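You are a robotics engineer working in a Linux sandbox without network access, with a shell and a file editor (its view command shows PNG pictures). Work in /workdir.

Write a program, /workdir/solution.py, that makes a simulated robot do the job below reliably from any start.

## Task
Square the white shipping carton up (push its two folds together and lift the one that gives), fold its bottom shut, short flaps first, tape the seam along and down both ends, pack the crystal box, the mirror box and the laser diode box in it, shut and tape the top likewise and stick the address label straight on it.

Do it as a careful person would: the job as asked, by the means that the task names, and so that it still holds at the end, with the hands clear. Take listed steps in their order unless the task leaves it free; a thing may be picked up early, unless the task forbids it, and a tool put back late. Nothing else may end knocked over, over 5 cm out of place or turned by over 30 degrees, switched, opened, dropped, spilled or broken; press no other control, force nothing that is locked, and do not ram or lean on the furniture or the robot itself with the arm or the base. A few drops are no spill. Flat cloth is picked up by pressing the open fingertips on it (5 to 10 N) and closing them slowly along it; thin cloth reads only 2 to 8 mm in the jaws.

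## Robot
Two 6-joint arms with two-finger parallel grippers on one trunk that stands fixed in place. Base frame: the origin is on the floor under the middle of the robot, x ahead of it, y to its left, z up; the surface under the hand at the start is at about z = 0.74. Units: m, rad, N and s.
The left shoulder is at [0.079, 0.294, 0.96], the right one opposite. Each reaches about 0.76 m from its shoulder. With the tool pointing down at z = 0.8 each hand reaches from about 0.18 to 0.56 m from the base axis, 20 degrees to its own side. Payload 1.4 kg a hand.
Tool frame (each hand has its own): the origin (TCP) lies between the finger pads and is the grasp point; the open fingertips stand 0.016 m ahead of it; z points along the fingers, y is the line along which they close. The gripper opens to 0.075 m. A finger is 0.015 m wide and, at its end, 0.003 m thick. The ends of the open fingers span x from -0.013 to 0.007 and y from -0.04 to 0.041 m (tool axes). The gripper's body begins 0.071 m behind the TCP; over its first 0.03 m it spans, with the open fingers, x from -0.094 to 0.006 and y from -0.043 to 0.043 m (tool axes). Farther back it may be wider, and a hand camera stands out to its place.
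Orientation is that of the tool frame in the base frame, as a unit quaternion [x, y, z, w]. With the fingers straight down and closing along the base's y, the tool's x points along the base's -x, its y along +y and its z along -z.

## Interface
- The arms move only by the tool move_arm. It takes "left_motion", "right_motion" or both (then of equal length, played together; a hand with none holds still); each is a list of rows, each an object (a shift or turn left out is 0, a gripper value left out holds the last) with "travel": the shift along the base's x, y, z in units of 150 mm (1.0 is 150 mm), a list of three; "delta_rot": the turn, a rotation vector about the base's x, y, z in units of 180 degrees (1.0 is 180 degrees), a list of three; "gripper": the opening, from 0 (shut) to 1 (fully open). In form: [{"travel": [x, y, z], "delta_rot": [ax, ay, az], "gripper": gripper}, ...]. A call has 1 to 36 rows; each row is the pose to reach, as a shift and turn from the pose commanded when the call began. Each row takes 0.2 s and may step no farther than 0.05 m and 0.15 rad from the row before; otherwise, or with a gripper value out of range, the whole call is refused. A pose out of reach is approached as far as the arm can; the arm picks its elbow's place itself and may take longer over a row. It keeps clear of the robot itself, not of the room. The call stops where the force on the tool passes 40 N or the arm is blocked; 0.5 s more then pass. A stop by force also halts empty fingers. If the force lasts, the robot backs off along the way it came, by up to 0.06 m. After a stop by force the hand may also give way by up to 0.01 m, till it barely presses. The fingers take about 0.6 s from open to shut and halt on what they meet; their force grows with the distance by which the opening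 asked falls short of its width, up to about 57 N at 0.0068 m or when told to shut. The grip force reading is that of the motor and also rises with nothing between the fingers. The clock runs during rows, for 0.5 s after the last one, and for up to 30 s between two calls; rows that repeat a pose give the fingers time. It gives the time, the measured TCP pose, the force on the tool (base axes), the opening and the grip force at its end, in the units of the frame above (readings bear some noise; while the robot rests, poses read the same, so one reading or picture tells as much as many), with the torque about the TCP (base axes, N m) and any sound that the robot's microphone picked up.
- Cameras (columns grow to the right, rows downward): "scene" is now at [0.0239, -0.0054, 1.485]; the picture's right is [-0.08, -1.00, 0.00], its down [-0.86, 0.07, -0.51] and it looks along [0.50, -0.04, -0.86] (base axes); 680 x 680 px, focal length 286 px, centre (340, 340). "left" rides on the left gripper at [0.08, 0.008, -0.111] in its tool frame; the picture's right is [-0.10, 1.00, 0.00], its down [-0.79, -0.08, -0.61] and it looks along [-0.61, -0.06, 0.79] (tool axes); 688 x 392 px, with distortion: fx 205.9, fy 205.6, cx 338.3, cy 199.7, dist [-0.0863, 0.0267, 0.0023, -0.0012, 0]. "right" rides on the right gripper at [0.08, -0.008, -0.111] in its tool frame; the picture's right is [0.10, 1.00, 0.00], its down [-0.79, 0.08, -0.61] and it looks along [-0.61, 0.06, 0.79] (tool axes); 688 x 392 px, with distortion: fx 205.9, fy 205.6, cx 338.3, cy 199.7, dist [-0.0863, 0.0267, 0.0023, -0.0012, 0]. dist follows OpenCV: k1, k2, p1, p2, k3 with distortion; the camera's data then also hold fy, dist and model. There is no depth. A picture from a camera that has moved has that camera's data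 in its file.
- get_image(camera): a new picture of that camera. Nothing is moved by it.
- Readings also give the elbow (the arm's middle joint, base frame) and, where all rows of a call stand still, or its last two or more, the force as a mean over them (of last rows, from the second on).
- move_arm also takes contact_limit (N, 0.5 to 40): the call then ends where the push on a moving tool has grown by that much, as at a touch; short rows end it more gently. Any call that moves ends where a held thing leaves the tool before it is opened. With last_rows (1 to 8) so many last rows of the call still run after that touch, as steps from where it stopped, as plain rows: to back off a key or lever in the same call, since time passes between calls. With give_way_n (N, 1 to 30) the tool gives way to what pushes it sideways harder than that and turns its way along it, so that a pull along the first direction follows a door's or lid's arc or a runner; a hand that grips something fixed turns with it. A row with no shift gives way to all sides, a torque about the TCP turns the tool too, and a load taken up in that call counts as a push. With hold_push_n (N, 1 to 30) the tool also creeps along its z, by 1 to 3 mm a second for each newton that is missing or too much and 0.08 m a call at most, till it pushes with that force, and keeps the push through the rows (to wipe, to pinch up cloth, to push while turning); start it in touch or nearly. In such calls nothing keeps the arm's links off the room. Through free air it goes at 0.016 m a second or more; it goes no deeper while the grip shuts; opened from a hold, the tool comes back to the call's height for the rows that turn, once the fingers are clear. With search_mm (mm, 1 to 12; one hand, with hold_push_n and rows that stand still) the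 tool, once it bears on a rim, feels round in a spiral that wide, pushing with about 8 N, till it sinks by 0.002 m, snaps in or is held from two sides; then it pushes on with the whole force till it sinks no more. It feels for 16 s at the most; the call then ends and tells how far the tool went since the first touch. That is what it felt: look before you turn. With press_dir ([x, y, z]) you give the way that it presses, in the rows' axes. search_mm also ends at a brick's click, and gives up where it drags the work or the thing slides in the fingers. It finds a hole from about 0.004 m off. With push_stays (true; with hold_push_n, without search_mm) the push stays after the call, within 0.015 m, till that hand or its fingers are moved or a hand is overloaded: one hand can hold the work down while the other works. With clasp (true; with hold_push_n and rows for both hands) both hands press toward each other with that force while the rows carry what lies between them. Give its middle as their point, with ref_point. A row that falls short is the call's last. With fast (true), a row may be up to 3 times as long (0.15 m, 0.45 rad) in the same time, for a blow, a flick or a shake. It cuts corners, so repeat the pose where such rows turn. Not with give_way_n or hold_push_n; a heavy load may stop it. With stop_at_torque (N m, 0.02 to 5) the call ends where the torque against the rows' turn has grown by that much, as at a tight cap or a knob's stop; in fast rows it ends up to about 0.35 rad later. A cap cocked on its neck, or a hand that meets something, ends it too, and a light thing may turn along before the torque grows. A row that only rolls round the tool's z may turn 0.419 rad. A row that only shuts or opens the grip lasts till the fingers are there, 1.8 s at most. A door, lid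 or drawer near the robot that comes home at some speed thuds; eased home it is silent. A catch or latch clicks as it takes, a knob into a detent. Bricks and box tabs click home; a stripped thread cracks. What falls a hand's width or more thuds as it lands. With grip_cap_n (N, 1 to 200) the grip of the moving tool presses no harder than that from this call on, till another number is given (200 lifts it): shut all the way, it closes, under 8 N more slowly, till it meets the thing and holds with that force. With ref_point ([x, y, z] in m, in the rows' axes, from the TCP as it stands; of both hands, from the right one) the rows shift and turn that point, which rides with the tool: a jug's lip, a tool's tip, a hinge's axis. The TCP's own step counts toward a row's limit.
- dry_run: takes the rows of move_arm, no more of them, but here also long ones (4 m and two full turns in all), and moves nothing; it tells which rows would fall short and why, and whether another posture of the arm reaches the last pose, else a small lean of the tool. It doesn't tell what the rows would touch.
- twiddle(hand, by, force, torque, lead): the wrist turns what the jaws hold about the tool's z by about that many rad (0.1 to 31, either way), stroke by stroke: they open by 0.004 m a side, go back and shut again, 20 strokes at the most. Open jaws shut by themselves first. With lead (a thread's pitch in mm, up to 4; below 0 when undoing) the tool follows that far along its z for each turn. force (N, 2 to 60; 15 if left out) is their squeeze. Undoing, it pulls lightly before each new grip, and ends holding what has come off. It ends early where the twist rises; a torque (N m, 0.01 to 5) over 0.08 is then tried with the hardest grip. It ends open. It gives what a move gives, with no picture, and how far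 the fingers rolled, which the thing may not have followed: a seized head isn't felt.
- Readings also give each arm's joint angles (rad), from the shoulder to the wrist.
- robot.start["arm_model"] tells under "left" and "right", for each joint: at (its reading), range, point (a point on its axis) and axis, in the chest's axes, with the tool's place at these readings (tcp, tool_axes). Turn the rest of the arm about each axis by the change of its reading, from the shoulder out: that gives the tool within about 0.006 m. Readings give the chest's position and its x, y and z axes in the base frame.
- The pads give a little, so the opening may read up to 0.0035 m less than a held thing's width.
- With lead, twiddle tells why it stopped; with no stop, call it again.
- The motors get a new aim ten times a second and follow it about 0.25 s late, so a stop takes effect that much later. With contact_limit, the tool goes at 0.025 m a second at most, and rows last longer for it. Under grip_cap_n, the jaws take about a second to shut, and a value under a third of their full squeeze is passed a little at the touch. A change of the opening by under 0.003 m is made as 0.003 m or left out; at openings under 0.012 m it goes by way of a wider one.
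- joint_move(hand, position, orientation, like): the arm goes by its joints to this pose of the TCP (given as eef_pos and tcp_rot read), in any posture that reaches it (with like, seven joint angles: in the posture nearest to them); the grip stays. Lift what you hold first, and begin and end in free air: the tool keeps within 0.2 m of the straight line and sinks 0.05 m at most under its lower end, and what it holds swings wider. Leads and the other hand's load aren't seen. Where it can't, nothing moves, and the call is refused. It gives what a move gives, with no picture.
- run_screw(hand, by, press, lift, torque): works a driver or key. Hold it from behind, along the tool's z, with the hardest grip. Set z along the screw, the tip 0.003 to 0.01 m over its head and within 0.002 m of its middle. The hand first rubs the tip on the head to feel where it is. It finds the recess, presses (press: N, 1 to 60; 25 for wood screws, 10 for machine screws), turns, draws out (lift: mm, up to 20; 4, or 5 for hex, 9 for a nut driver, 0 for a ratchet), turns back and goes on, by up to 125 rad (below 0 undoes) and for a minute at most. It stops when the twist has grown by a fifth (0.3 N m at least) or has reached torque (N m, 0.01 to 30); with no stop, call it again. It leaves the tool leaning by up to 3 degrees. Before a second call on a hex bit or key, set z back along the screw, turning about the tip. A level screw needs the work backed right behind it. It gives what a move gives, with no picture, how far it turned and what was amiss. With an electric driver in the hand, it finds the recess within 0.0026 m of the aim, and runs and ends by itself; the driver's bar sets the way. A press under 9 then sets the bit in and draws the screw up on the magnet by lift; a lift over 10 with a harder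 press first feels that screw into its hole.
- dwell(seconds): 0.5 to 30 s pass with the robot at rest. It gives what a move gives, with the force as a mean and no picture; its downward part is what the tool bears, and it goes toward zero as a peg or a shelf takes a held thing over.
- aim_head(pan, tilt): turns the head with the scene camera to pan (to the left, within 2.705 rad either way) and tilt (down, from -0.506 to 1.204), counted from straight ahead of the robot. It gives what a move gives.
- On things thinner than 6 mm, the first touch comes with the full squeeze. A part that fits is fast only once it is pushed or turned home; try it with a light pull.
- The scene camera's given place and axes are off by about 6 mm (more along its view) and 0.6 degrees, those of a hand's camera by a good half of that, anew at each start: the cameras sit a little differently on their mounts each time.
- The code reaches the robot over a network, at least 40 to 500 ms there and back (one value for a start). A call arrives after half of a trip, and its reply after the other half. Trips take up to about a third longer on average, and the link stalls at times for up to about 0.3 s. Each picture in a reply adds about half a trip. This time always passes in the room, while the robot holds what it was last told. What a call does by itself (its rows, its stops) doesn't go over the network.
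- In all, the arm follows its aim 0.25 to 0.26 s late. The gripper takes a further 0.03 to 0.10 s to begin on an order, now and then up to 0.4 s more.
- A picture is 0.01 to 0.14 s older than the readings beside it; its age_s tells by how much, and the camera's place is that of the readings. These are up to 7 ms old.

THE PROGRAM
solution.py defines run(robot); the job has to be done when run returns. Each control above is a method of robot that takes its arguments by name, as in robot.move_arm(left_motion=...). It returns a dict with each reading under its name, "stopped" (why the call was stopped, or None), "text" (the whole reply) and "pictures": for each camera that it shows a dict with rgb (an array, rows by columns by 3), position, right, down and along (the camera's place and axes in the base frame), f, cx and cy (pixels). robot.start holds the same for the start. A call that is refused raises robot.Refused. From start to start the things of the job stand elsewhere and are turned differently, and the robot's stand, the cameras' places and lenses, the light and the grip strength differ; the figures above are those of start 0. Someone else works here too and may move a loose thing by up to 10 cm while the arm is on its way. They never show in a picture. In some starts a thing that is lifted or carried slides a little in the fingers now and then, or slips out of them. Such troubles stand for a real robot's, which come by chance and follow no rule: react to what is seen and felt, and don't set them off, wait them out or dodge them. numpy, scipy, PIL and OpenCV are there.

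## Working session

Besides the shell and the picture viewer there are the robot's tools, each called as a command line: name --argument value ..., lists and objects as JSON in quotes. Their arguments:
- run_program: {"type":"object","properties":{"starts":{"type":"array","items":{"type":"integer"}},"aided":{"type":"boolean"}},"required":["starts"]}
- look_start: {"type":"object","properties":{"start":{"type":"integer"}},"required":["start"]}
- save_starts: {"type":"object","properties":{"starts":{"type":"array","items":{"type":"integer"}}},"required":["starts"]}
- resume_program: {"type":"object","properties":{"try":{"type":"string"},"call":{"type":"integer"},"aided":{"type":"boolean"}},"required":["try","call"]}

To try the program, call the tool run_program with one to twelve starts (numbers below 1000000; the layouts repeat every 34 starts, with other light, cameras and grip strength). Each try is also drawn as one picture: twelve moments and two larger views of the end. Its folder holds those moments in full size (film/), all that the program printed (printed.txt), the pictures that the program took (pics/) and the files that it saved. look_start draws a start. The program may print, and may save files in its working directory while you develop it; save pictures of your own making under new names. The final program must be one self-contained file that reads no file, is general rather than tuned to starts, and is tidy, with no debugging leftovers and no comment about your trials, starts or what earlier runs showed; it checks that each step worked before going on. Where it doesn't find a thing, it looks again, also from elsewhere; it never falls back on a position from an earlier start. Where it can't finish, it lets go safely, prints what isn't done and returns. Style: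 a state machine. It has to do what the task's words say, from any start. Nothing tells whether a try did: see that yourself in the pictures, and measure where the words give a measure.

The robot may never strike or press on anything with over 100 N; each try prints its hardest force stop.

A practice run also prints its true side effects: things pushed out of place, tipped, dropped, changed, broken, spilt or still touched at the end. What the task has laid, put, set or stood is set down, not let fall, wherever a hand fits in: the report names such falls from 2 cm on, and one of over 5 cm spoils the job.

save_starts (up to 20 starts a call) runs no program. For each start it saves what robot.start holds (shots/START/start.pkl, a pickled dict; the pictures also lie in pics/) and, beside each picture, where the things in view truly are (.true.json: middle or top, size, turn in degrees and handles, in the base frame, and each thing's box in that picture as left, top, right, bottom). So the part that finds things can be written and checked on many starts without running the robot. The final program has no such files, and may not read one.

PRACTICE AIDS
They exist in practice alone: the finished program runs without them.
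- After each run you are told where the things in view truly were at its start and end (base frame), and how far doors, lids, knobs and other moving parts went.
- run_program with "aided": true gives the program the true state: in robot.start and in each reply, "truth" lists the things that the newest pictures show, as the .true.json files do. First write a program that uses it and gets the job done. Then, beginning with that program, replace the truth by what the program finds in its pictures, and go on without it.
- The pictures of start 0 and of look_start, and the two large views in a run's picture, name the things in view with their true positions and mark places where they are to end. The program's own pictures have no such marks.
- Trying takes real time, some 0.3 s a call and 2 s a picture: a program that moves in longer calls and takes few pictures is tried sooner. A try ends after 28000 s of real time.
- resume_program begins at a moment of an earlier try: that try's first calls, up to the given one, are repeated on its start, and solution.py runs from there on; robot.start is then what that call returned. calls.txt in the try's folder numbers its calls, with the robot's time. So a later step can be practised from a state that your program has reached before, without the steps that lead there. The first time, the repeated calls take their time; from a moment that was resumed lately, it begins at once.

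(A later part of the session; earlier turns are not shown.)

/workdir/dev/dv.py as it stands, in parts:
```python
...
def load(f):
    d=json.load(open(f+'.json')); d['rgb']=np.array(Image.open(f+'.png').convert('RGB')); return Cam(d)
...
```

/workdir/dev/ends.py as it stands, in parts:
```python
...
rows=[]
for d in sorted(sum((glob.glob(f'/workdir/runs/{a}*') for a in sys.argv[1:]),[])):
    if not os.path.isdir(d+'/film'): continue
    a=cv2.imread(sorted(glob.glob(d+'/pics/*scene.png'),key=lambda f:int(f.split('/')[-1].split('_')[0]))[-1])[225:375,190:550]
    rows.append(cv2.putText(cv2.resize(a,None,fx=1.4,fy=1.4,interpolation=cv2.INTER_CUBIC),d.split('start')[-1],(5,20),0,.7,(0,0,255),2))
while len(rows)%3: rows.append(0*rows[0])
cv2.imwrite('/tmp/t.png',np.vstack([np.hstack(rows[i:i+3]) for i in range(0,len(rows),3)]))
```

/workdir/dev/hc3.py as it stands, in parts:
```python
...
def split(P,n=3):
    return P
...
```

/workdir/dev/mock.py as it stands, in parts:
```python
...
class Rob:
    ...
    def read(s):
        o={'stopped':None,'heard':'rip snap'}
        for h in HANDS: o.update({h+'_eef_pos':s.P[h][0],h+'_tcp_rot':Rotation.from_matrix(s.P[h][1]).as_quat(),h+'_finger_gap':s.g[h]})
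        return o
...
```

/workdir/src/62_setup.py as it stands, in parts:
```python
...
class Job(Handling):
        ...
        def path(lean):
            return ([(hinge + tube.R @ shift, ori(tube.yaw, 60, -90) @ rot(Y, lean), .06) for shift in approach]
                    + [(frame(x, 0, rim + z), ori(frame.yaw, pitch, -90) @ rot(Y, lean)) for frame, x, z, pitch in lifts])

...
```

```bash
cd /workdir && sed -n 1540,1945p solution.py
```

```text
            arms.move(by_joints=True,
                      **{hand: [backed(poke(rim, hand, 0, .012), .04, .044)], other: [prop(rim, other, .05)]})
            arms.move(.015, **{hand: [poke(rim, hand, 0, .004)], other: [prop(rim, other, .002)]})
            for angle, force in strokes:
                paths = {hand: [poke(rim, hand, angle, 0, force)],
                         other: [prop(rim, other, 0, force * max(cos(angle + 6), 0))]}
                arms.move(.006, .06, hold=2 * (angle == 97), **paths)
            if arms.miss(hand) > .015 or arms.push(hand, TIP)[2] > -1.8:
                raise Failed('a short flap does not go down')
            arms.move(.015, **{hand: [raised(poke(rim, hand, 85), .01), raised(poke(rim, hand, 55), .045), poke(
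                rim, hand, 20, .06)], other: [prop(rim, other, .002), prop(rim, other, .01), prop(rim, other, .05)]})
        self.home()
        return self.fold_long_flaps

    def spread_flaps(self):
        """Bends the long flaps outward a little, so that their edges are clear of the short ones."""
        rim = self.carton_at(self.end, 'up', .018)

        def inside(angle, off, height=0., force=0.):
            return {h: [pushing(h, over(rim, h, on_flap(-s * X, angle, .055, off) + height * Z, 35, lean=12),
                                -s * force * rim.R[:, 0])] for h, s in SIDE.items()}

        self.arms.move(by_joints=True, **inside(0, -.025, .07))
        self.arms.move(.015, **inside(0, -.025))
        self.arms.move(.008, hold=2, **inside(-18, -.004, force=3))
        self.arms.move(.012, **inside(0, -.025))
        self.arms.move(.02, **inside(0, -.025, .07))
        self.home()
        return self.fold_short_flaps

    def fold_long_flaps(self):
        """The right hand holds the short flaps down while the far long one is bent in, then that one for the near."""
        arms, rim = self.arms, self.carton_at(self.end, 'long ones up', .03)

        def keel(y, z):
            return at(rim(-.03, y, z), rim.R @ ori(96, 47, 180), 0., [-.0535, 0, -.0275])

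        def pinch(side, angle, grip=0., y=.088, off=0.):
            return over(rim, 'left', on_flap(side * X, angle, .056, off) + y * Y, 65 if side > 0
                        else 86, grip, side * angle)

        def take(side):
            arms.move(left=[pinch(side, 0, .05, .15)])
            arms.track(left=[pinch(side, 0, .05, .12), pinch(side, 0, .05)], again=1)
            arms.fingers('left', 0., 20)
            arms.track(left=[pinch(side, a) for a in (12, 24, 36, 48)])

        def tip(hand, angle, off=0.):
            return on_long_flap(rim, hand, angle, .035 * SIDE[hand], off)

        via = [(rim(-.02, -.14, .12), rim.R @ ori(70, 40), 0.), (rim(-.03, -.09, .125), rim.R @ ori(80, 47, 90))]
        arms.move(by_joints=True, left=[over(rim, 'left', (0, .11, .09), 35)], right=via[:1])
        arms.move(right=[via[1], keel(-.05, .1)])
        arms.track(left=[over(rim, 'left', (0, .07, z), 35) for z in (.04, .01, -.01)],
                   right=[keel(-.03, z) for z in (.08, .06, .04, .02)])
        arms.track(right=[keel(-.02, .005), keel(0, .003), keel(0, -.003)])
        arms.move(left=[over(rim, 'left', (0, .1, .05), 35), over(rim, 'left', (0, .15, .06), 50)])
        rim = self.follow_carton('long ones up')
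        take(1)
        arms.move(.008, left=[pushing('left', pinch(1, 54), -2.5 * Z)])
        arms.shift(.02, right=[rim.R @ [-.005, -.025, .045], rim.R @ [.005, -.06, .105]])
        arms.move(right=via[::-1] + [tip('right', 55, .04)])
        self.bend(left=[pushing('left', pinch(1, a), -3 * Z) for a in (66, 76)])
        arms.move(.01, right=[tip('right', 76, .008), pushing('right', tip('right', 76), -4.5 * Z)])
        arms.move(hold=3, left=[pinch(1, 74, .028, off=.007)])
        arms.move(.012, left=[pinch(1, 74, .028, .14, .008)])
        self.bend(right=[pushing('right', tip('right', a), -force * Z) for a, force in ((84, 6), (90, 9))])
        arms.move(left=[pinch(1, 35, .05, .16)])
        take(-1)
        arms.track(left=[pinch(-1, a) for a in (60, 72, 72, 56, 40)])
        arms.fingers('left', .04)
        arms.move(.015, left=[pinch(-1, 38, .04, .14)])
        arms.move(left=[over(rim, 'left', (-.05, .14, .08), 55), tip('left', 30, .015)])
        self.bend(left=[pushing('left', tip('left', a), rim.R @ flap_force(-X, a) * min(a / 40 - .8, 1))
                        for a in (45, 60, 75, 93)])
        arms.move(.02, **{h: [tip(h, 72), tip(h, 42, .015), over(rim, h, (-.02 * s, .13 * s, .085), 45, lean=15)]
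                          for h, s in SIDE.items()})
        self.home()
        return self.tape

    # ------------------------------------------------------------ taping

    def hold_down(self, rim, z=.004, grip=.04, lean=0., force=(0, 0, -9)):
        """The left fingertips on both sides of the seam."""
        return pushing('left', over(rim, 'left', (0, HOLD_Y, z), 48, grip, lean), rim.R @ force)

    def brace(self, rim, off=0., force=(0, 0, 0)):
        """The left hand astride the carton's left edge: one fingertip on the top, the other behind the end wall."""
        middle = np.array([0, LONG - .03 * cos(36) + off, .004 - .03 * sin(36) + off])
        return pushing('left', at(rim(middle), rim.R @ ori(-90, 36, -90), .06, [-.003, 0, .016]), rim.R @ force)

    def take_brace(self, rim):
        self.arms.move(by_joints=True, left=[self.brace(rim, .045)])
        self.arms.move(.012, left=[self.brace(rim, .005), self.brace(rim, 0, (0, -1, -8))])

    def shut_flaps(self, rim):
        """Presses both long flaps down; then the left hand spreads its fingers over the seam and holds them alone."""
        arms = self.arms

        def tip(hand, angle, off=0.):
            return on_long_flap(rim, hand, angle, HOLD_Y - .065 * (hand == 'right'), off)

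        arms.move(by_joints=True, **{h: [raised(tip(h, 25, .015), .04, 0.)] for h in HANDS})
        arms.move(.02, **{h: [tip(h, 25, .015)] for h in HANDS})
        self.bend(**{h: [pushing(h, tip(h, a), rim.R @ flap_force(-s * X, a) * share)
                         for a, share in ((35, .2), (50, .5), (65, .8), (80, 1), (90, 1.4))] for h, s in SIDE.items()})
        arms.move(.01, left=[pushing('left', over(rim, 'left', (-.018, HOLD_Y, .004), 48, 0., 15), -6 * Z)])
        arms.move(.008, hold=2, left=[self.hold_down(rim, .009, lean=15, force=(0, 0, -6)), self.hold_down(rim)])
        arms.shift(.02, right=[rim.R @ [0, -.01, .03], rim.R @ [0, -.14, .08]])
        self.home('right')

    def roller(self, rim, point, lean, force=(0, 0, 0)):
        """The waypoint that has the gun's roller at a point of the carton, its handle leaning back along the seam."""
        p, R = self.held
        R_tool = rim.R @ rot(X, lean) @ np.column_stack([-Z, -Y, -X]) @ R.T
        way = at(rim(point), R_tool, None, p + R @ ROLLER)
        return pushing('right', self.bearing_gun(way), rim.R @ force, p + R @ ROLLER)

    def bearing_gun(self, way):
        return pushing('right', way, GUN_WEIGHT * Z, self.held[0] + self.held[1] @ GUN_MIDDLE)

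    def sight_gun(self):
        tool = self.arms.pose('right')
        self.held = (refit_held(self.eyes.look(), GUN, tool, self.held)
                     or refit_held(self.eyes.look('right'), GUN, tool, self.held))
        if self.held is None:
            raise Failed('the tape gun is not in the hand')

    def roll(self, rim, inward, points, lean):
        """Feels for a face with the roller, presses it on, and rolls it through the points, steering out its misses.

        Gives the waypoint at which the roller is off the face again, and how much deeper than thought the face was met.
        """
        arms, shift, depth = self.arms, np.zeros(3), -.012
        steps = [(points[0], force) for force in (0, 0, 1.5, 2, 3.5)] + [(point, ROLLING_FORCE) for point in points]
        for point, force in steps:
            point = np.array(point) + depth * inward
            against = {'left': [self.brace(rim, 0, (0, -1 - force, -8))]} if inward[1] else {}
            arms.move(.008, .05, right=[self.roller(rim, point + shift, lean, force * inward)], **against)
            miss = rim.local(arms.point('right', self.held[0] + self.held[1] @ ROLLER)) - point
            if force:
                depth += miss @ inward
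                miss -= miss @ inward * inward
            shift = np.clip(shift - (.6 if force else 1) * miss, -.03, .03)
            if np.linalg.norm(miss) > .035 or depth > .03:
                raise Failed('the roller has left its track')
        return self.roller(rim, point + shift - .02 * inward, lean), depth

    def tape(self):
        """Lays a strip from past the seam's middle to its right end and down that wall, and draws it off."""
        self.park_gun()
        arms, rim = self.arms, self.carton_at(self.end, 'shut', .04) if self.strips else self.find_carton('loose')
        if self.strips:
            self.take_brace(rim)
        else:
            self.shut_flaps(rim)
        grasp = self.take_gun(self.gun_place, backward=True)
        place = moved(grasp, self.gun, self.gun_place)
        via = [self.bearing_gun(way) for way in (raised(place, .03), raised(place, .1),
                                                 (self.spot(.05, -.345, .27), ori(self.spot.yaw + 40, 34)))]
        rim = self.find_carton('shut')
        arms.move(.015, right=[self.bearing_gun(raised(grasp, .03))])
        self.way_back['right'] = via[::-1] + [place]
        arms.move(.03, .11, hold=1,
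                  right=via[1:] + [self.roller(rim, (0, -.16, .05), 18), self.roller(rim, (0, -.04, .05), 10)])
        self.sight_gun()
        wall, top = -LONG - ROLLER_RADIUS, .004 + ROLLER_RADIUS
        off, depth = self.roll(rim, -Z, [(0, y, top) for y in (.016, 0, -.017, -.034, -.051, -.068, -.085, -.099)], 8)
        if not self.strips:
            arms.shift(.02, left=[.02 * Z, rim.R @ [0, .04, .06]])
            self.take_brace(rim)
        arms.move(.012, .05, right=[off, self.roller(rim, (0, wall - .012, top + .01), 14),
                                    self.roller(rim, (0, wall - .014, -.005 - depth), 18)])
        off, _ = self.roll(rim, Y, [(0, wall, z - depth) for z in (-.007, -.02, -.033, -.046, -.056)], 18)
        arms.move(.012, .05, right=[off], left=[self.brace(rim, 0, (0, 0, -10))])
        arms.move(.02, .08, right=[self.roller(rim, (0, -.2, .04), 18)])
        self.put_back('right', after_stop=False)
        arms.move(.02, left=[self.brace(rim, .005), self.brace(rim, .045)])
        self.home()
        return self.check_tape

    def check_tape(self):
        """Looks for the strip on the seam's right half and on the end wall below it."""
        rim = self.find_carton('loose')
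        seam = self.eyes.look().share('brown', rim(spread(.008, (-.1, -.005), .004)))
        self.arms.move(by_joints=True, hold=1, right=[(rim(-.01, -.2, .03), rim.R @ ori(75, 30), OPEN)])
        wall = self.eyes.look('right').share('brown', rim(spread(.008, (-LONG, -LONG), (-.035, -.008))))
        self.home('right')
        if min(seam, wall) < .75:
            return self.tape
        self.strips += 1
        return self.turn_carton if self.strips == 1 else self.tip_over if self.end == 'bottom' else self.return_gun

    def turn_carton(self):
        """Turns the carton end for end, in two strokes, with a hand at each of two opposite corners."""
        arms, rim = self.arms, self.find_carton('shut')
        done = rim.yaw - self.spot.yaw
        if done > 172:
            self.carton = Frame(*rim.p[:2], rim.yaw - 180)
            return self.tape
        outward, end = (X, 110) if done < 70 else (-Y, 180)
        stand = self.short_of_feeder(self.stand(self.end), (WIDE + .013, LONG + .013), 180)
        stages = [Frame(*(rim.p + min(2 * t, 1) * (stand.p - rim.p))[:2], rim.yaw + t * (end - done), rim.p[2])
                  for t in np.linspace(0, 1, 12)]
        arms.move(by_joints=True, **{h: [raised(peg(rim, h, s * outward, .016), .08, 0.)] for h, s in SIDE.items()})
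        arms.move(.02, **{h: [peg(rim, h, s * outward, .016)] for h, s in SIDE.items()})
        arms.move(.012, .08,
                  hold=1, **{h: [peg(stage, h, s * outward, -.002) for stage in stages] for h, s in SIDE.items()})
        arms.move(.015, **{h: [peg(stages[-1], h, s * outward, .014),
                               raised(peg(stages[-1], h, s * outward, .014), .08)] for h, s in SIDE.items()})
        self.home()
        self.carton = Frame(*stages[-1].pose)
        return self.turn_carton

    def tip_over(self):
        """Lifts the carton between both hands and lays it on its far wall, with the open end toward the robot."""
        arms, start = self.arms, self.carton_at('bottom', 'shut', .035)
        end = Frame(*self.spot(.005, STANDS['packing'][1] - .005)[:2], self.spot.yaw)

        def carried(*steps):
            return {h: [clasp(Frame(*(start.pose + roll / 90 * (end.pose - start.pose)), TABLE + height), h, roll, off,
                              force) for roll, height, off, force in steps] for h in HANDS}

        arms.move(by_joints=True, **carried((20, .19, .03, 0)))
        arms.move(.015, **carried((0, .126, .018, 0), (0, .126, .005, 0)))
        arms.move(.006, hold=1, **carried((0, .126, 0, 7)))
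        arms.move(.012, .06,
                  **carried((0, .138, 0, 7), (15, .154, 0, 7), (30, .16, 0, 7), (45, .156, 0, 7), (60, .143, 0, 7)))
        if arms.miss(*HANDS) > .018:
            raise Failed('the carton has slipped from between the hands')
        arms.move(.012, .06, **carried((75, .12, 0, 7), (90, .088, 0, 7)))
        arms.move(.005, hold=1, **carried((90, .077, 0, 7)))
        arms.move(.012, **carried((90, .079, .01, 0), (80, .11, .025, 0), (55, .2, .035, 0)))
        self.home()
        return self.check_tipped

    def check_tipped(self):
        if find_tube(self.eyes.look(), self.spot, True) is None:
            return self.tip_over
        self.end, self.strips = 'top', 0
        return self.stand_up

    # ------------------------------------------------------------ packing

    def pack(self):
        """Sets the next box down on the carton's floor."""
        name = next(n for n in PACKING if n in self.boxes)
        arms, (along, halfway, (x, y, pitch, slant)), width = self.arms, PACKING[name], BOXES[name][1][1]
        self.carton_at('packing', 'up', .012)
        solids = [(self.carton, standing_parts(RIM['top'], 'up')[0].corners)]
        grasp, room = self.box_grasp(name, pitch, [along], solids)
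        if room < 0:
            self.set_aside(name, solids)
            grasp, _ = self.box_grasp(name, pitch, [along], solids)
        _, grasp = self.take_box(name, grasp)
        arms.move(.025, left=[raised(grasp, .06)])
        self.find_carton('up')
        over_it = in_carton(self.carton, 0, .02, .25, 27, 15)
        way_in = in_carton(self.carton, *halfway[:2], .1, *halfway[2:])
        down = in_carton(self.carton, x, y, FLOOR + self.boxes[name].size[2] - BOX_DEPTH + width / 2 * sin(slant),
                         pitch, slant)
        beside = in_carton(self.carton, -.04, .22, .245, 27, 15)
        self.way_back['left'].insert(0, beside)
        arms.move(.03, by_joints=True, left=[beside, over_it])
        self.check_hold('left', name, width)
        self.way_back['left'][:0] = [way_in, over_it]
        arms.move(.012, .06, left=[way_in])
        arms.track(3., 0, .008, .05, left=[way_in, raised(down, .04), raised(down, .012)])
        arms.move(.005, hold=1, left=[pushing('left', down, -1.5 * Z)])
        if arms.pose('left')[0][2] - down[0][2] > .045:
            raise Failed(f'the {name} does not go down into the carton')
        self.way_back['left'], arms.carrying = None, False
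        arms.move(.005, hold=3, squeeze=200,
                  left=[(down[0] + (arms.pose('left')[0] - down[0]) * Z, down[1], width + .01)])
        arms.move(.012, .06, left=[raised(down, .045), way_in, over_it])
        return self.check_packing

    def check_packing(self):
        """Looks into the carton; the boxes that don't show there are still to be packed."""
        if self.arms.point('left', TIP)[1] > self.carton.p[1] + LONG:
            self.find_carton('up')
        self.arms.move(.03, by_joints=True, hold=1, left=[in_carton(self.carton, -.01, .06, .245, 30, 15),
                                                          in_carton(self.carton, -.01, -.03, .225, 36, 15)])
        views = [self.eyes.look('left')]
        self.arms.move(.03, by_joints=True, left=[in_carton(self.carton, -.04, .2, .24, 27, 15)])
        self.home('left')
        views.append(self.eyes.look())
        self.boxes = {name: box
                      for name, box in self.boxes.items() if not any(shows_inside(v, self.carton, name) for v in views)}
        return self.pack if self.boxes else self.fold_short_flaps

    # ------------------------------------------------------------ finishing

    def return_gun(self):
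        if stands_at(self.find_gun(), self.gun_home, .022):
            return self.stick_label
        self.lay_gun(self.gun_home)
        return self.return_gun

    def take_label(self):
        """Pinches the label's free end and draws it off the feeder."""
        arms, label = self.arms, self.search('address label', find_label, 'left')
        stations = ((-.1, .15), (-.084, .012), (-.052, .003), (-.07, .015), (-.1, .033), (-.1, .15))
        paths = [[(label(x, 0, LABEL_HEIGHT + z), ori(label.yaw, pitch, -90)) for x, z in stations]
                 for pitch in (68, 60, 52)]
        path = arms.easiest('left', paths, self.solids(.004))

        def brightness():
            view = self.eyes.look('left')
            return np.percentile(sample(view.rgb, view.px(label(spread((-.015, .045), .028, LABEL_HEIGHT))))[:, 1], 70)

        arms.move(by_joints=True, hold=1, left=[(*path[0], .04)])
        before = brightness()
        arms.move(.02, left=path[1:2])
        arms.track(4., 1, .01, left=path[1:3])
        arms.fingers('left', 0., 20)
        for back in (.007, .013, .019):
            if arms.gap('left') > .0025:
                arms.fingers('left', .025)
                arms.move(.006, left=[(path[2][0] - back * label.R[:, 0], path[2][1], None, arms.lead['left'])])
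                arms.fingers('left', 0.)
        if arms.gap('left') > .0025:
            raise Failed('the fingers have more than the label between them')
        arms.move(.008, left=path[3:5])
        arms.move(.025, left=path[5:])
        if brightness() > .8 * before:
            raise Failed('the label is still on the feeder')

    def stick_label(self):
        """Lays the label's hanging end on the top; the right hand holds it while the left lets go, and pats it down."""
        arms = self.arms
        self.find_carton('shut')
        self.take_label()
        place = self.label_place(self.find_carton('shut'))

        def holding(y, z, grip=None):
            return at(place(0, y, z), place.R @ ori(-90, 62, -90), grip)

        def patting(y, z, grip=None, force=0.):
            return pushing('right', over(place, 'right', (0, y, z), 45, grip), -force * Z)

        arms.move(.025, .09, by_joints=True, left=[holding(.012, .11)], right=[patting(-.13, .06, .04)])
        arms.move(.008, hold=1, left=[holding(y, z) for y, z in ((.012, .06), (.02, .045), (.026, .03), (.03, .015))])
        arms.move(.02, right=[patting(-.045, .03)])
        arms.move(.008, hold=1, right=[patting(-.045, .004), patting(-.04, 0, force=7)])
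        arms.move(.005, hold=2, squeeze=200, left=[holding(.03, .017, .014)])
        arms.move(.006, left=[holding(.065, .02), holding(.09, .04)])
        self.home('left')
        arms.move(.012, right=[patting(-.04, .015)])
        for grip, places in ((.02, np.linspace(-.04, .048, 7)), (.052, np.linspace(.048, -.05, 8))):
            arms.move(.008, right=[patting(y, z, grip, force) for y in places for z, force in PAT])
        arms.move(right=[patting(-.13, .07)])
        self.home('right')
        return self.check_label

    @staticmethod
    def label_place(rim):
        return Frame(*rim(LABEL_SHIFT, 0)[:2], rim.yaw, rim.p[2] + .004)

    def check_label(self):
        """The label shows where it covers the tape, and its edge there tells whether it is straight."""
        place, view = self.label_place(self.find_carton('shut')), self.eyes.look()
        if view.share('brown', place(spread((-.028, -.012), .035, 0))) > .4:
            return self.stick_label
        edge = [Part(block(*LABEL_HALF[::-1], (0,)), 'white', 'brown', block((-.02, .1), .1, (0,)))]
        askew = fit([(view, edge, lambda v: Frame(*v, place.p[2]))], place.pose, [.015, .015, 8])[0][2] - place.yaw
        print('The job is done.' if abs(askew) <= 7 else f'Not done: the label is askew by {abs(askew):.0f} degrees.')
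        return None

    # ------------------------------------------------------------ the machine

    def recover(self):
        """Eases off, puts back what is still held (twice, if need be) and withdraws, so that a state can begin anew."""
        for hand in reversed(HANDS):
            for step in (self.ease_off, self.put_back, self.put_back, self.home):
                try:
                    step(hand)
                except (Failed, self.robot.Refused) as trouble:
                    print(f'{step.__name__}: {trouble}')

    def run(self):
        """Goes from state to state. After a trouble comes the failed state's check or remedy, or that state again."""
        checks = {self.square_up: self.check_square, self.stand_up: self.check_standing, self.tape: self.check_tape,
                  self.tip_over: self.check_tipped, self.pack: self.check_packing, self.stick_label: self.check_label,
                  self.fold_short_flaps: self.spread_flaps}
        state, entries, failures = self.survey, {}, {}
        while state:
            key = state.__name__, self.end, self.strips, len(self.boxes)
            entries[key] = entries.get(key, 0) + 1
            if entries[key] > MOST_ENTRIES or failures.get(key, 0) > MOST_FAILURES:
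                return print(f'Not done: {key[0]} ({self.end}) and all that follows it.')
            try:
                state = state()
            except (Failed, self.robot.Refused, ValueError, cv2.error) as trouble:
                print(f'{key[0]}: {trouble}')
                failures[key] = failures.get(key, 0) + 1
                self.recover()
                state = checks.get(state, state)


def run(robot):
    Job(robot).run()
```

```bash
cd /workdir && ls runs/172_start234/pics | grep -v json | tr '\n' ' '; echo; head -30 runs/172_start234/calls.txt; cat runs/172_start234/pics/$(ls runs/172_start234/pics | grep right.json | tail -1)
```

```text
000_left.png 000_right.png 000_scene.png 003_scene.png 004_scene.png 005_scene.png 006_scene.png 007_scene.png 008_scene.png 009_scene.png 010_scene.png 012_left.png 015_left.png 017_left.png 020_left.png 022_left.png 026_right.png 029_right.png 031_right.png 034_right.png 036_right.png 039_scene.png 040_scene.png 041_scene.png 044_left.png 056_scene.png 057_scene.png 058_scene.png 059_scene.png 060_scene.png 061_scene.png 064_right.png 076_scene.png 077_scene.png 094_scene.png 095_scene.png 130_scene.png 131_scene.png 132_scene.png 154_scene.png 155_scene.png 156_scene.png 170_scene.png 171_scene.png 181_scene.png 205_scene.png 217_scene.png 259_scene.png 260_scene.png 268_scene.png 271_right.png 274_scene.png 277_scene.png 315_scene.png 316_scene.png 318_right.png 320_scene.png 326_scene.png 332_scene.png 333_scene.png 334_scene.png 337_scene.png 340_right.png 343_scene.png 346_scene.png 380_scene.png 381_scene.png 383_right.png 385_scene.png 394_scene.png 395_scene.png 406_scene.png 407_scene.png 416_scene.png 417_scene.png 420_left.png 424_scene.png 435_left.png 438_scene.png 439_scene.png 440_scene.png 443_left.png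 447_scene.png 457_left.png 460_scene.png 461_scene.png 462_scene.png 465_left.png 469_scene.png 479_left.png 482_scene.png 483_scene.png 492_scene.png 514_scene.png 525_scene.png 565_scene.png 566_scene.png 574_scene.png 577_right.png 580_scene.png 583_scene.png 620_scene.png 621_scene.png 623_right.png 625_scene.png 631_scene.png 637_scene.png 638_scene.png 639_scene.png 642_scene.png 645_right.png 648_scene.png 651_scene.png 684_scene.png 685_scene.png 687_right.png 689_scene.png 690_scene.png 693_right.png 702_scene.png 703_scene.png 704_scene.png 706_left.png 714_left.png 715_scene.png 736_scene.png 737_scene.png 
1 1.2 s aim_head
2 4.0 s move_arm
3 4.1 s get_image
4 4.3 s get_image
5 4.9 s get_image
6 5.5 s get_image
7 5.8 s get_image
8 6.2 s get_image
9 6.5 s get_image
10 6.9 s get_image
11 9.2 s move_arm
12 9.3 s get_image
13 12.0 s move_arm
14 12.1 s get_image
15 14.2 s move_arm
16 14.3 s get_image
17 18.4 s move_arm
18 18.4 s get_image
19 20.7 s move_arm
20 20.8 s get_image
21 27.8 s move_arm
22 31.4 s move_arm
23 31.4 s get_image
24 34.1 s move_arm
25 34.2 s get_image
26 36.3 s move_arm
27 36.4 s get_image
28 40.5 s move_arm
29 40.5 s get_image
30 42.8 s move_arm
{"position": [0.4165, -0.3788, 0.9491], "right": [0.9531, -0.2901, 0.0862], "down": [-0.2451, -0.573, 0.782], "along": [-0.1775, -0.7665, -0.6172], "f": 205.9, "cx": 338.3, "cy": 199.7, "fy": 205.6, "dist": [-0.0863, 0.0267, 0.0023, -0.0012, 0], "model": "radial", "age_s": 0.03}
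```

```bash
cd /workdir && cat > dev/proof.py <<'E'
"""proof.py RUNPREFIX... : per try the four end-wall pictures, the bottom seam, the contents"""
import sys,glob,cv2,numpy as np,os,json
rows=[]
num=lambda f:int(f.split('/')[-1].split('_')[0])
for d in sorted(sum((glob.glob(f'/workdir/runs/{a}*') for a in sys.argv[1:]),[])):
    if not os.path.isdir(d+'/film'): continue
    walls=[];ins=[]
    for f in sorted(glob.glob(d+'/pics/*right.json'),key=num):
        j=json.load(open(f))
        if num(f)>150 and -0.3<j['along'][1]<0.3 and j['along'][2]<-.9 and .9<j['position'][2]<1.12 and abs(j['right'][0])>.85 and j['position'][1]>-.37: walls.append(f)
    for f in sorted(glob.glob(d+'/pics/*left.json'),key=num):
        j=json.load(open(f))
        if num(f)>200 and j['position'][2]>1.05 and j['position'][1]<0: ins.append(f)
    if len(sys.argv)==2 and len(rows)==0: print([num(f) for f in walls],[num(f) for f in ins])
    cells=[]
    H=150
    for f in walls[-4:] if len(walls)<=4 else walls[:6]:
        a=cv2.imread(f[:-4]+'png')[0:260,230:450]; cells.append(cv2.resize(a,(int(220*H/260),H),interpolation=cv2.INTER_AREA))
    low=[f for f in walls if num(f)<num(ins[0])] if ins else walls
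    if low:
        f=[s for s in sorted(glob.glob(d+'/pics/*scene.png'),key=num) if num(s)<num(low[-1])][-1]
        cells.append(cv2.imread(f)[210:360,250:420])
    if ins:
        a=cv2.imread(ins[-1][:-4]+'png')[40:300,200:480]; cells.append(cv2.resize(a,(int(280*H/260),H),interpolation=cv2.INTER_AREA))
    r=np.hstack(cells) if cells else np.zeros((H,10,3),np.uint8)
    r=np.pad(r,((0,2),(0,max(0,850-r.shape[1])),(0,0)))[:,:850]
    rows.append(cv2.putText(r.copy(),d.split('start')[-1],(5,20),0,.7,(0,0,255),2))
while len(rows)%2: rows.append(0*rows[0])
cv2.imwrite('/tmp/t.png',np.vstack([np.hstack(rows[i:i+2]) for i in range(0,len(rows),2)]))
E
for n in 318 383 623 687 340; do cat runs/172_start234/pics/${n}_right.json | cut -c1-140; echo; done; cat runs/172_start234/pics/479_left.json | cut -c1-140; echo; cat runs/172_start234/pics/706_left.json | cut -c1-140; echo;  python3 dev/proof.py 172_start234
```

```text
{"position": [0.3641, -0.3964, 1.0089], "right": [-0.9669, 0.2371, -0.0942], "down": [-0.005, 0.3518, 0.936], "along": [0.255, 0.9056, -0.33

{"position": [0.3683, -0.4063, 1.0076], "right": [-0.9635, 0.2505, -0.0939], "down": [-0.0002, 0.3505, 0.9365], "along": [0.2676, 0.9025, -0

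{"position": [0.3769, -0.458, 0.9376], "right": [-0.9633, 0.2478, -0.1031], "down": [-0.0062, 0.3639, 0.9314], "along": [0.2684, 0.8979, -0.

{"position": [0.3677, -0.4587, 0.9362], "right": [-0.943, 0.3166, -0.1029], "down": [0.0183, 0.3577, 0.9337], "along": [0.3324, 0.8786, -0.3

{"position": [0.3746, -0.4944, 0.9868], "right": [-0.9446, 0.322, -0.0631], "down": [0.3016, 0.9278, 0.2196], "along": [0.1292, 0.1884, -0.9

{"position": [0.3651, 0.0456, 1.0236], "right": [0.9409, -0.058, 0.3336], "down": [-0.3374, -0.2455, 0.9088], "along": [0.0292, -0.9676, -0.

{"position": [0.3756, 0.069, 1.0063], "right": [-0.2978, 0.1663, -0.9401], "down": [-0.3459, 0.899, 0.2685], "along": [0.8898, 0.4052, -0.21

[] []
```

```bash
cd /workdir && python3 - <<'E'
s=open('dev/proof.py').read()
s=s.replace("-0.3<j['along'][1]<0.3 and j['along'][2]<-.9 and .9<j['position'][2]<1.12 and abs(j['right'][0])>.85 and j['position'][1]>-.37","j['along'][1]>.75 and j['along'][2]>-.5 and j['right'][0]<-.8")
s=s.replace("j['position'][2]>1.05 and j['position'][1]<0","j['along'][1]<-.9")
s=s.replace("[0:260,230:450]","[0:260,230:450][::-1,::-1]").replace("[40:300,200:480]","[130:390,200:480]")
s=s.replace("[0:260,230:450]","[130:390,230:450]").replace("[::-1,::-1]","")
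open('dev/proof.py','w').write(s)
E
python3 dev/proof.py 171_ 172_
```

```text
(no output)
```

View /tmp/t.png

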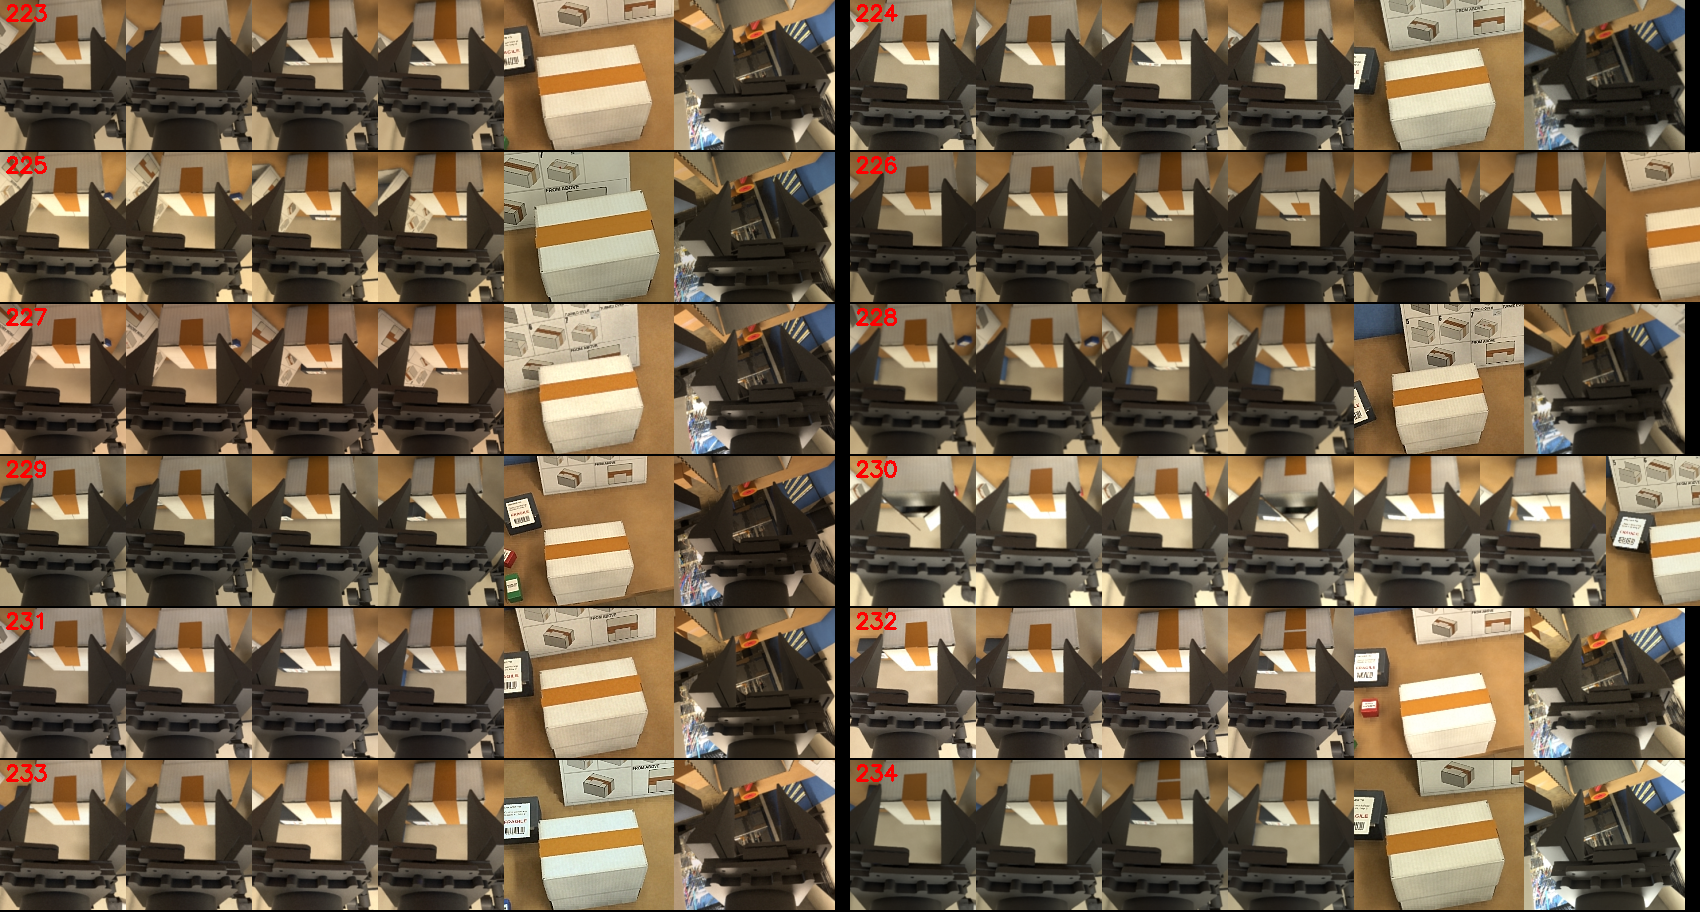

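```bash
cd /workdir && cat > dev/proof.py <<'E'
"""proof.py RUNPREFIX... : per try the last wall picture of each strip, the bottom seam, the contents, the end"""
import sys,glob,cv2,numpy as np,os,json
rows=[]
num=lambda f:int(f.split('/')[-1].split('_')[0])
H=120
def cell(a): return cv2.resize(a,(int(a.shape[1]*H/a.shape[0]),H),interpolation=cv2.INTER_AREA)
for d in sorted(sum((glob.glob(f'/workdir/runs/{a}*') for a in sys.argv[1:]),[])):
    if not os.path.isdir(d+'/film'): continue
    walls=[];ins=[]
    scenes=sorted(glob.glob(d+'/pics/*scene.png'),key=num)
    for f in sorted(glob.glob(d+'/pics/*right.json'),key=num):
        j=json.load(open(f))
        if num(f)>150 and j['along'][1]>.75 and j['along'][2]>-.5 and j['right'][0]<-.8: walls.append(f)
    for f in sorted(glob.glob(d+'/pics/*left.json'),key=num):
        j=json.load(open(f))
        if num(f)>200 and j['along'][1]<-.9: ins.append(f)
    # a wall picture counts when no further tape pass follows it at once
    def again(f):
        nxt=[s for s in scenes if num(s)>num(f)][:2]
        return len(nxt)==2 and num(nxt[1])-num(nxt[0])==1 and num(nxt[0])-num(f)<=3 and f is not walls[-1]
    keep=[f for f in walls if not again(f)] if len(walls)>4 else walls
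    cells=[cell(cv2.imread(f[:-4]+'png')[110:260,280:400][::-1,::-1]) for f in keep[:5]]
    low=[f for f in walls if num(f)<num(ins[0])] if ins else walls
    if low: cells.append(cell(cv2.imread([s for s in scenes if num(s)<num(low[-1])][-1])[220:350,270:400]))
    if ins: cells.append(cell(cv2.imread(ins[-1][:-4]+'png')[0:170,250:420]))
    cells.append(cell(cv2.imread(scenes[-1])[250:360,290:480]))
    r=np.hstack(cells)
    r=np.pad(r,((0,2),(0,max(0,850-r.shape[1])),(0,0)))[:,-850 if r.shape[1]>850 else 0:]
    rows.append(cv2.putText(r.copy(),d.split('start')[-1],(5,20),0,.6,(0,0,255),2))
while len(rows)%2: rows.append(0*rows[0])
cv2.imwrite('/tmp/t.png',np.vstack([np.hstack(rows[i:i+2]) for i in range(0,len(rows),2)]))
E
python3 dev/proof.py 171_ 172_
```

```text
(no output)
```

View /tmp/t.png

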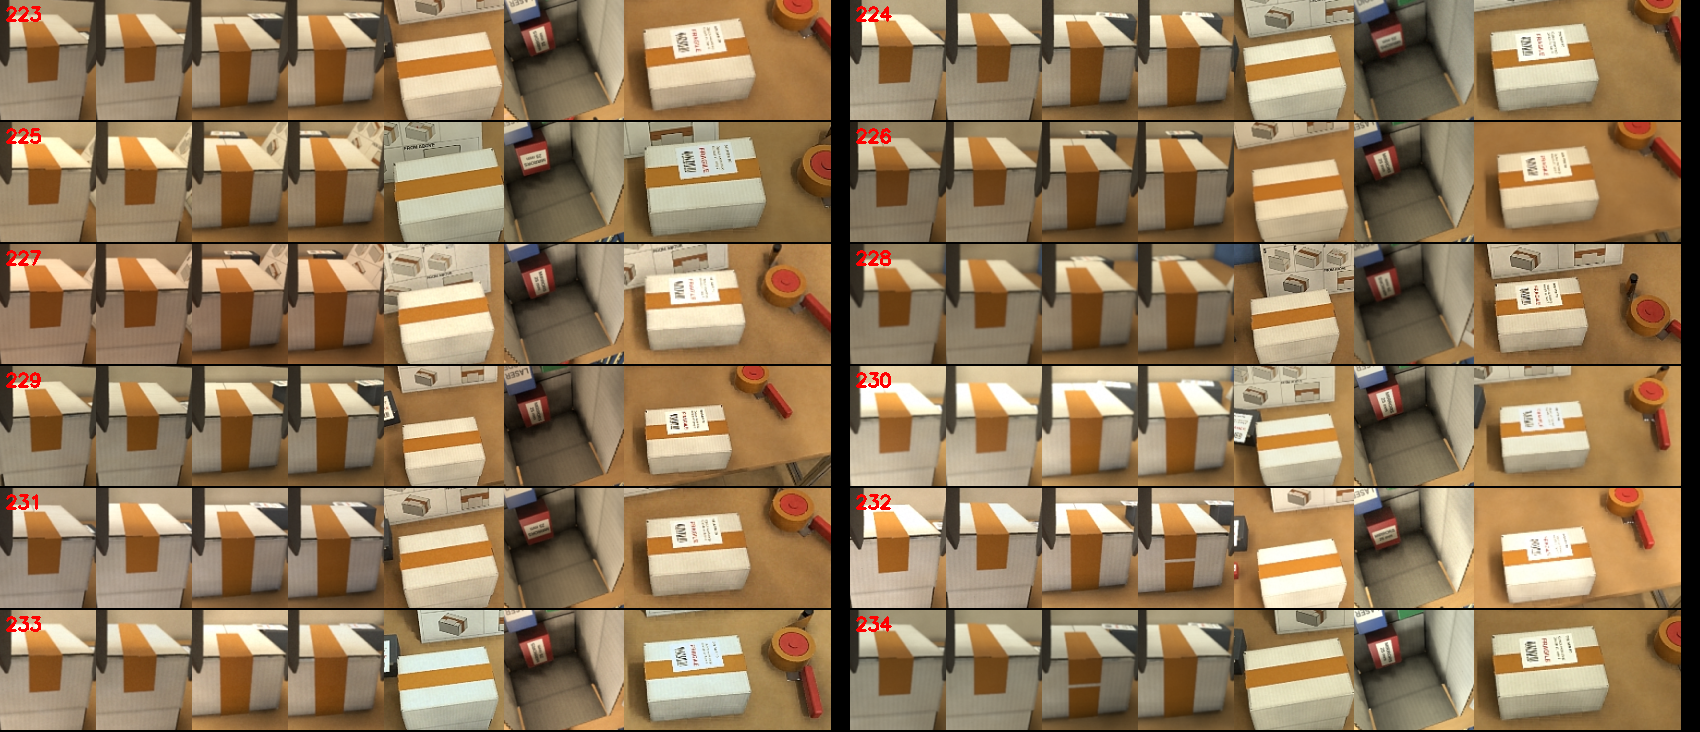

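```bash
cd /workdir && cat dev/harness.py | head -90; cat dev/lg.sh; cat dev/build.py | head -60
```

```text
# ======== development harness (not in the final program)
import pickle as _pk, base64 as _b64, traceback as _tb, sys as _sys
_LOG = open('log.txt', 'w'); _MEM = []; _T = {}; _J = [None]; _N = [0]; _H = ['']
def log(*a): print(*a, file=_LOG, flush=True)
def _trs():
    T = {k.replace('white shipping ', ''): v for k, v in _T.items()}; o = ''
    if 'carton' in T: t = T['carton']; o += f"C{t['centre']} y{t['yaw']:.0f} t{t['tilt']}"
    A = {k.split()[1][:2] + k.split()[2][0]: t['now'] for k, t in T.items() if 'now' in t}
    if 'carton right wall' in T and 'carton' in T and abs(T['carton right wall']['centre'][2] - t['centre'][2]) > .001: o += f" rz{T['carton right wall']['centre'][2]}"
    if 'baw' in A: o += f" w{180 - A['baw']:.0f}"
    if 'address label' in T and 'label' in _who(): t = T['address label']; return f"L{t['centre']} y{t['yaw']} t{t.get('tilt')} " + o[:22]
    for k in sorted(A, key=lambda k: k[::-1]):
        if k[2] != 'w' and abs(A[k]) > 2.5 and not (_J[0].end == 'top' and k[2] == 'b' and abs(A[k] - 90) < 2): o += f' {k}={A[k]:.0f}'
    return o
def _trc():
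    t = _T.get('white shipping carton')
    if not t: return ''
    c = np.array(t['centre']); yaw = t['yaw'] + 90
    if t['tilt'] > 45: c = c + rot(Z, yaw) @ [.0765, 0, 0]
    return f"T({c[0]:.3f},{c[1]:.3f},{yaw:.1f})"
def _ff(f): return 'None' if f is None else f'({f.p[0]:.3f},{f.p[1]:.3f},{f.yaw:.1f})'
_USUAL = {'stopped', 'text', 'heard', 'truth', 'pictures'}
class _Rob:
    def __init__(s, r): s.r = r; s.start = r.start; s.Refused = r.Refused; s.t = r.start['time_s']
    def __getattr__(s, k):
        f = getattr(s.r, k)
        def g(**kw):
            o = f(**kw); _N[0] += 1; s.t = o.get('time_s', s.t)
            _H[0] += str(o.get('heard', '') or '')
            if k == 'dry_run': log('   dry', [str(v)[:90] for kk, v in o.items() if 'short' in kk])
            if k == 'move_arm':
                _odd = {kk: str(v)[:200] for kk, v in o.items() if kk not in _USUAL and kk not in s.start and v and 'allow a turn' not in kk and 'mean force' not in kk}
                if _odd and not o['stopped']: log('   ODD', _odd)
                if o['stopped']: log('   STOP', {kk: v for kk, v in o.items() if kk not in ('text', 'truth', 'pictures', 'arm_model')})
                _w = [round(float(np.linalg.norm(o[h + '_wrist_force']))) for h in HANDS]
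                if max(_w) > 26: log('   W', _w, [np.round(o[h + '_wrist_force']).astype(int).tolist() for h in HANDS])
            for t in o.get('truth') or ():
                if t['name'] in ('leaflet', 'label feeder') and t['name'] in _T and (np.linalg.norm(np.subtract(t['centre'], _T[t['name']]['centre'])) > .0015 or abs(t['yaw'] - _T[t['name']]['yaw']) > 1): log('   MOVED', t['name'], t['centre'], t['yaw'], _who())
            if o.get('truth'): _T.update({t['name']: t for t in o['truth']})
            if k == 'move_arm' and MOST_ROWS < 36 and 'red tape gun' in _T:
                p, R = np.array(o['right_eef_pos']), Rotation.from_quat(o['right_tcp_rot']).as_matrix(); t = _T['red tape gun']
                log('     H', round(s.t, 1), np.round(p, 3), np.round(R.T @ (np.array(t['centre']) - p) * 1e3), t['centre'], t.get('tilt'), o['right_finger_gap'], o['right_grip_force'], o.get('heard', ''))
            if k == 'get_image' and KEEP: _PICS.append(dict(t=s.t, cam=kw['camera'], pic=o['pictures'][kw['camera']], truth=dict(_T), who=_who(), read={k: v for k, v in _J[0].arms.last.items() if k.startswith(('left_', 'right_'))}))
            return o
        return g
_PICS = []
def _who():
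    f = _sys._getframe(2); L = []
    while f:
        if isinstance(f.f_locals.get('self'), Handling) and f.f_code.co_name not in ('run', 'w'): L.append(f'{f.f_code.co_name}:{f.f_lineno}')
        f = f.f_back
    return '<'.join(L[:2])
_mv = Arms.move
def _move(s, *a, **k):
    _H[0] = ''
    try: _mv(s, *a, **k)
    finally:
        o = f'  {_N[0]} [{s.robot.t:.0f}] {_who()}'
        for h in HANDS:
            if h in k:
                p, R = s.pose(h); g = s.goal[h]
                o += f" {h[0]} e{np.round((p - g[0]) * 1e3).astype(int).tolist()} a{np.degrees(np.linalg.norm(rotvec(R @ g[1].T))):.0f} F{np.round(s.push(h)).astype(int).tolist()} g{s.gap(h) * 1e3:.0f} m{np.degrees(s.margin(h, [g])):.0f}"
                lag = (s.aim[h][0] - s.reading(h)[0]) * 1e3
                if np.linalg.norm(lag) > 46: o += f' LAG{np.linalg.norm(lag):.0f}'
        if s.carrying:
            for n, t in _T.items():
                for h in HANDS:
                    if _J[0].way_back[h] and ('gun' in n) == (h == 'right') and 'carton' not in n and 'label' not in n:
                        p, R = s.pose(h); c = R.T @ (np.array(t['centre']) - p)
                        if np.linalg.norm(c) < (.15 if h == 'right' else .04): o += f" H{np.round(c * 1e3).astype(int).tolist()} gf{s.last[h + '_grip_force']:.0f}"
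        log(o.replace(', ', ','), _H[0], s.last['stopped'] or '', '|', _trs())
        for kk, vv in s.last.items():
            if 'out of reach' in kk: log('   OOR', kk[:5], vv, [(np.round(s.reading(h)[0], 3).tolist(), np.round(s.last[h + '_joint angles'], 2).tolist()) for h in HANDS if h in kk])
Arms.move = _move
def _spy(name):
    f = globals()[name]
    def w(*a, **k):
        o = f(*a, **k); log('  ?', name, *[x for x in a if isinstance(x, (str, int, float))], _ff(o) if o is None or isinstance(o, Frame) else (_ff(o[0]), np.round(o[1], 1).tolist() if np.isscalar(o[1]) else o[1] is GUN), _trc()); return o
    globals()[name] = w
for _n in [n for n in list(globals()) if n.startswith('find_') or n == 'refine']: _spy(_n)
def _wrap_state(name):
    f = getattr(Job, name)
    def w(self):
        _MEM.append(dict(call=_N[0], state=name, job={k: (('F', *v.pose) if isinstance(v, Frame) else {n: ('B', *b.pose, BOXES[n][0], b.size) for n, b in v.items()} if k == 'boxes' else v) for k, v in vars(self).items() if k not in ('robot', 'arms', 'eyes', 'survey')},
                         arms={k: v for k, v in vars(self.arms).items() if k not in ('robot', 'last')}, eyes={k: v for k, v in vars(self.eyes).items() if k not in ('robot', 'arms')}))
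        _MEM[-1] = _pk.loads(_pk.dumps(_MEM[-1])); _pk.dump(_MEM, open('memo.pkl', 'wb'))
        log(f'== {name} {self.end} call {_N[0]} t {self.robot.t:.0f} |', _trs())
        if STOP and name == STOP[0] and self.end == STOP[1] and self.strips >= STOP[2] and len(_MEM) > 1: return None
#!/bin/bash
# lg.sh run from-state [nlines] [nth]   (consecutive lines of one caller are cut to the last; ALL=1 keeps them)
f=$(ls -d /workdir/runs/$1 | tail -1)/log.txt
n=$(grep -n "^== $2" $f | sed -n "${4:-1}p" | cut -d: -f1)
tail -n +${n:-1} $f | grep -v " home:" | awk -v all=$ALL '{k=($2 ~ /^\[/)?$3:NR; if(NR>1&&(k!=pk||all))print pl; pk=k; pl=$0} END{print pl}' | head -${3:-40} | sed -E 's/ +/ /g; s/, /,/g; s/([[,(-])0\./\1./g; s/ \[[0-9]+\] [a-z_]+:/ :/; s/<[a-z_]+:[0-9]+//; s/ a[0-4] / /g; s/ m[2-9][0-9]//g; s/ t0 / /' | cut -c1-170
"""build.py [final] [stop=state,end,strips] [keep] [resume=RUN:state[:nth]]"""
import sys,glob,re,pickle,base64,py_compile
src=''.join(open(f).read() for f in sorted(glob.glob('/workdir/src/*.py'))); A=dict((a.split('=')+[''])[:2] for a in sys.argv[1:])
if 'final' not in A:
    states=sorted(set(re.findall(r'(?:return|else|state =) self\.(\w+)(?![\w(\[.])',src))&set(re.findall(r'def (\w+)\(self\):',src))|{'survey','spread_flaps'}); res=None
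    stop=(A['stop'].split(',')+['bottom',0][len(A['stop'].split(','))-1:]) if 'stop' in A else None
    if stop: stop[2]=int(stop[2])
    if 'resume' in A:
        r=A['resume'].split(':'); d=glob.glob(f'/workdir/runs/{r[0]}')[0]; M=[m for m in pickle.load(open(d+'/memo.pkl','rb')) if m['state']==r[1]]; m=M[int(r[2]) if len(r)>2 else 0]; m['state']=A.get('as',m['state'])
        res=base64.b64encode(pickle.dumps(m)).decode(); print('resume',r[0],'call',m['call'])
    src+=f'\nSTATES={states}\nSTOP={stop}\nKEEP={"keep" in A}\nRESUME={res!r}\n'+open('/workdir/dev/harness.py').read()
else:
    sys.path.insert(0,'/workdir/dev'); from fmt import fmt
    src=fmt(re.sub(r'(?m)^ +log\(.*\n','',src))
open('/workdir/solution.py','w').write(src); py_compile.compile('/workdir/solution.py',doraise=True)
```

```bash
cd /workdir && python3 dev/build.py stop=stand_up,bottom,0 && grep -c . solution.py; cd runs; grep -l "fold did not give" */printed.txt | wc -l; grep -H "passed its limit" 1[4-7]*/printed.txt | cut -c1-130
```

```text
1665
17
140_start64/printed.txt:pack: the arm was stopped (stopped in row 8 (left hand): the force on the tool passed its limit at 40 N (t
140_start66/printed.txt:square_up: the arm was stopped (stopped in row 9 (left hand): the force on the tool passed its limit at 40
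152_start186/printed.txt:square_up: the arm was stopped (stopped in row 9 (left hand): the force on the tool passed its limit at 4
158_start202/printed.txt:tape: the arm was stopped (stopped in row 6 (right hand): the force on the tool passed its limit at 40 N 
166_start206/printed.txt:tape: the arm was stopped (stopped in row 8 (right hand): the force on the tool passed its limit at 40 N 
166_start212/printed.txt:square_up: the arm was stopped (stopped in row 9 (left hand): the force on the tool passed its limit at 4
166_start212/printed.txt:square_up: the arm was stopped (stopped in row 9 (left hand): the force on the tool passed its limit at 4
171_start223/printed.txt:square_up: the arm was stopped (stopped in row 4 (left hand): the force on the tool passed its limit at 4
```

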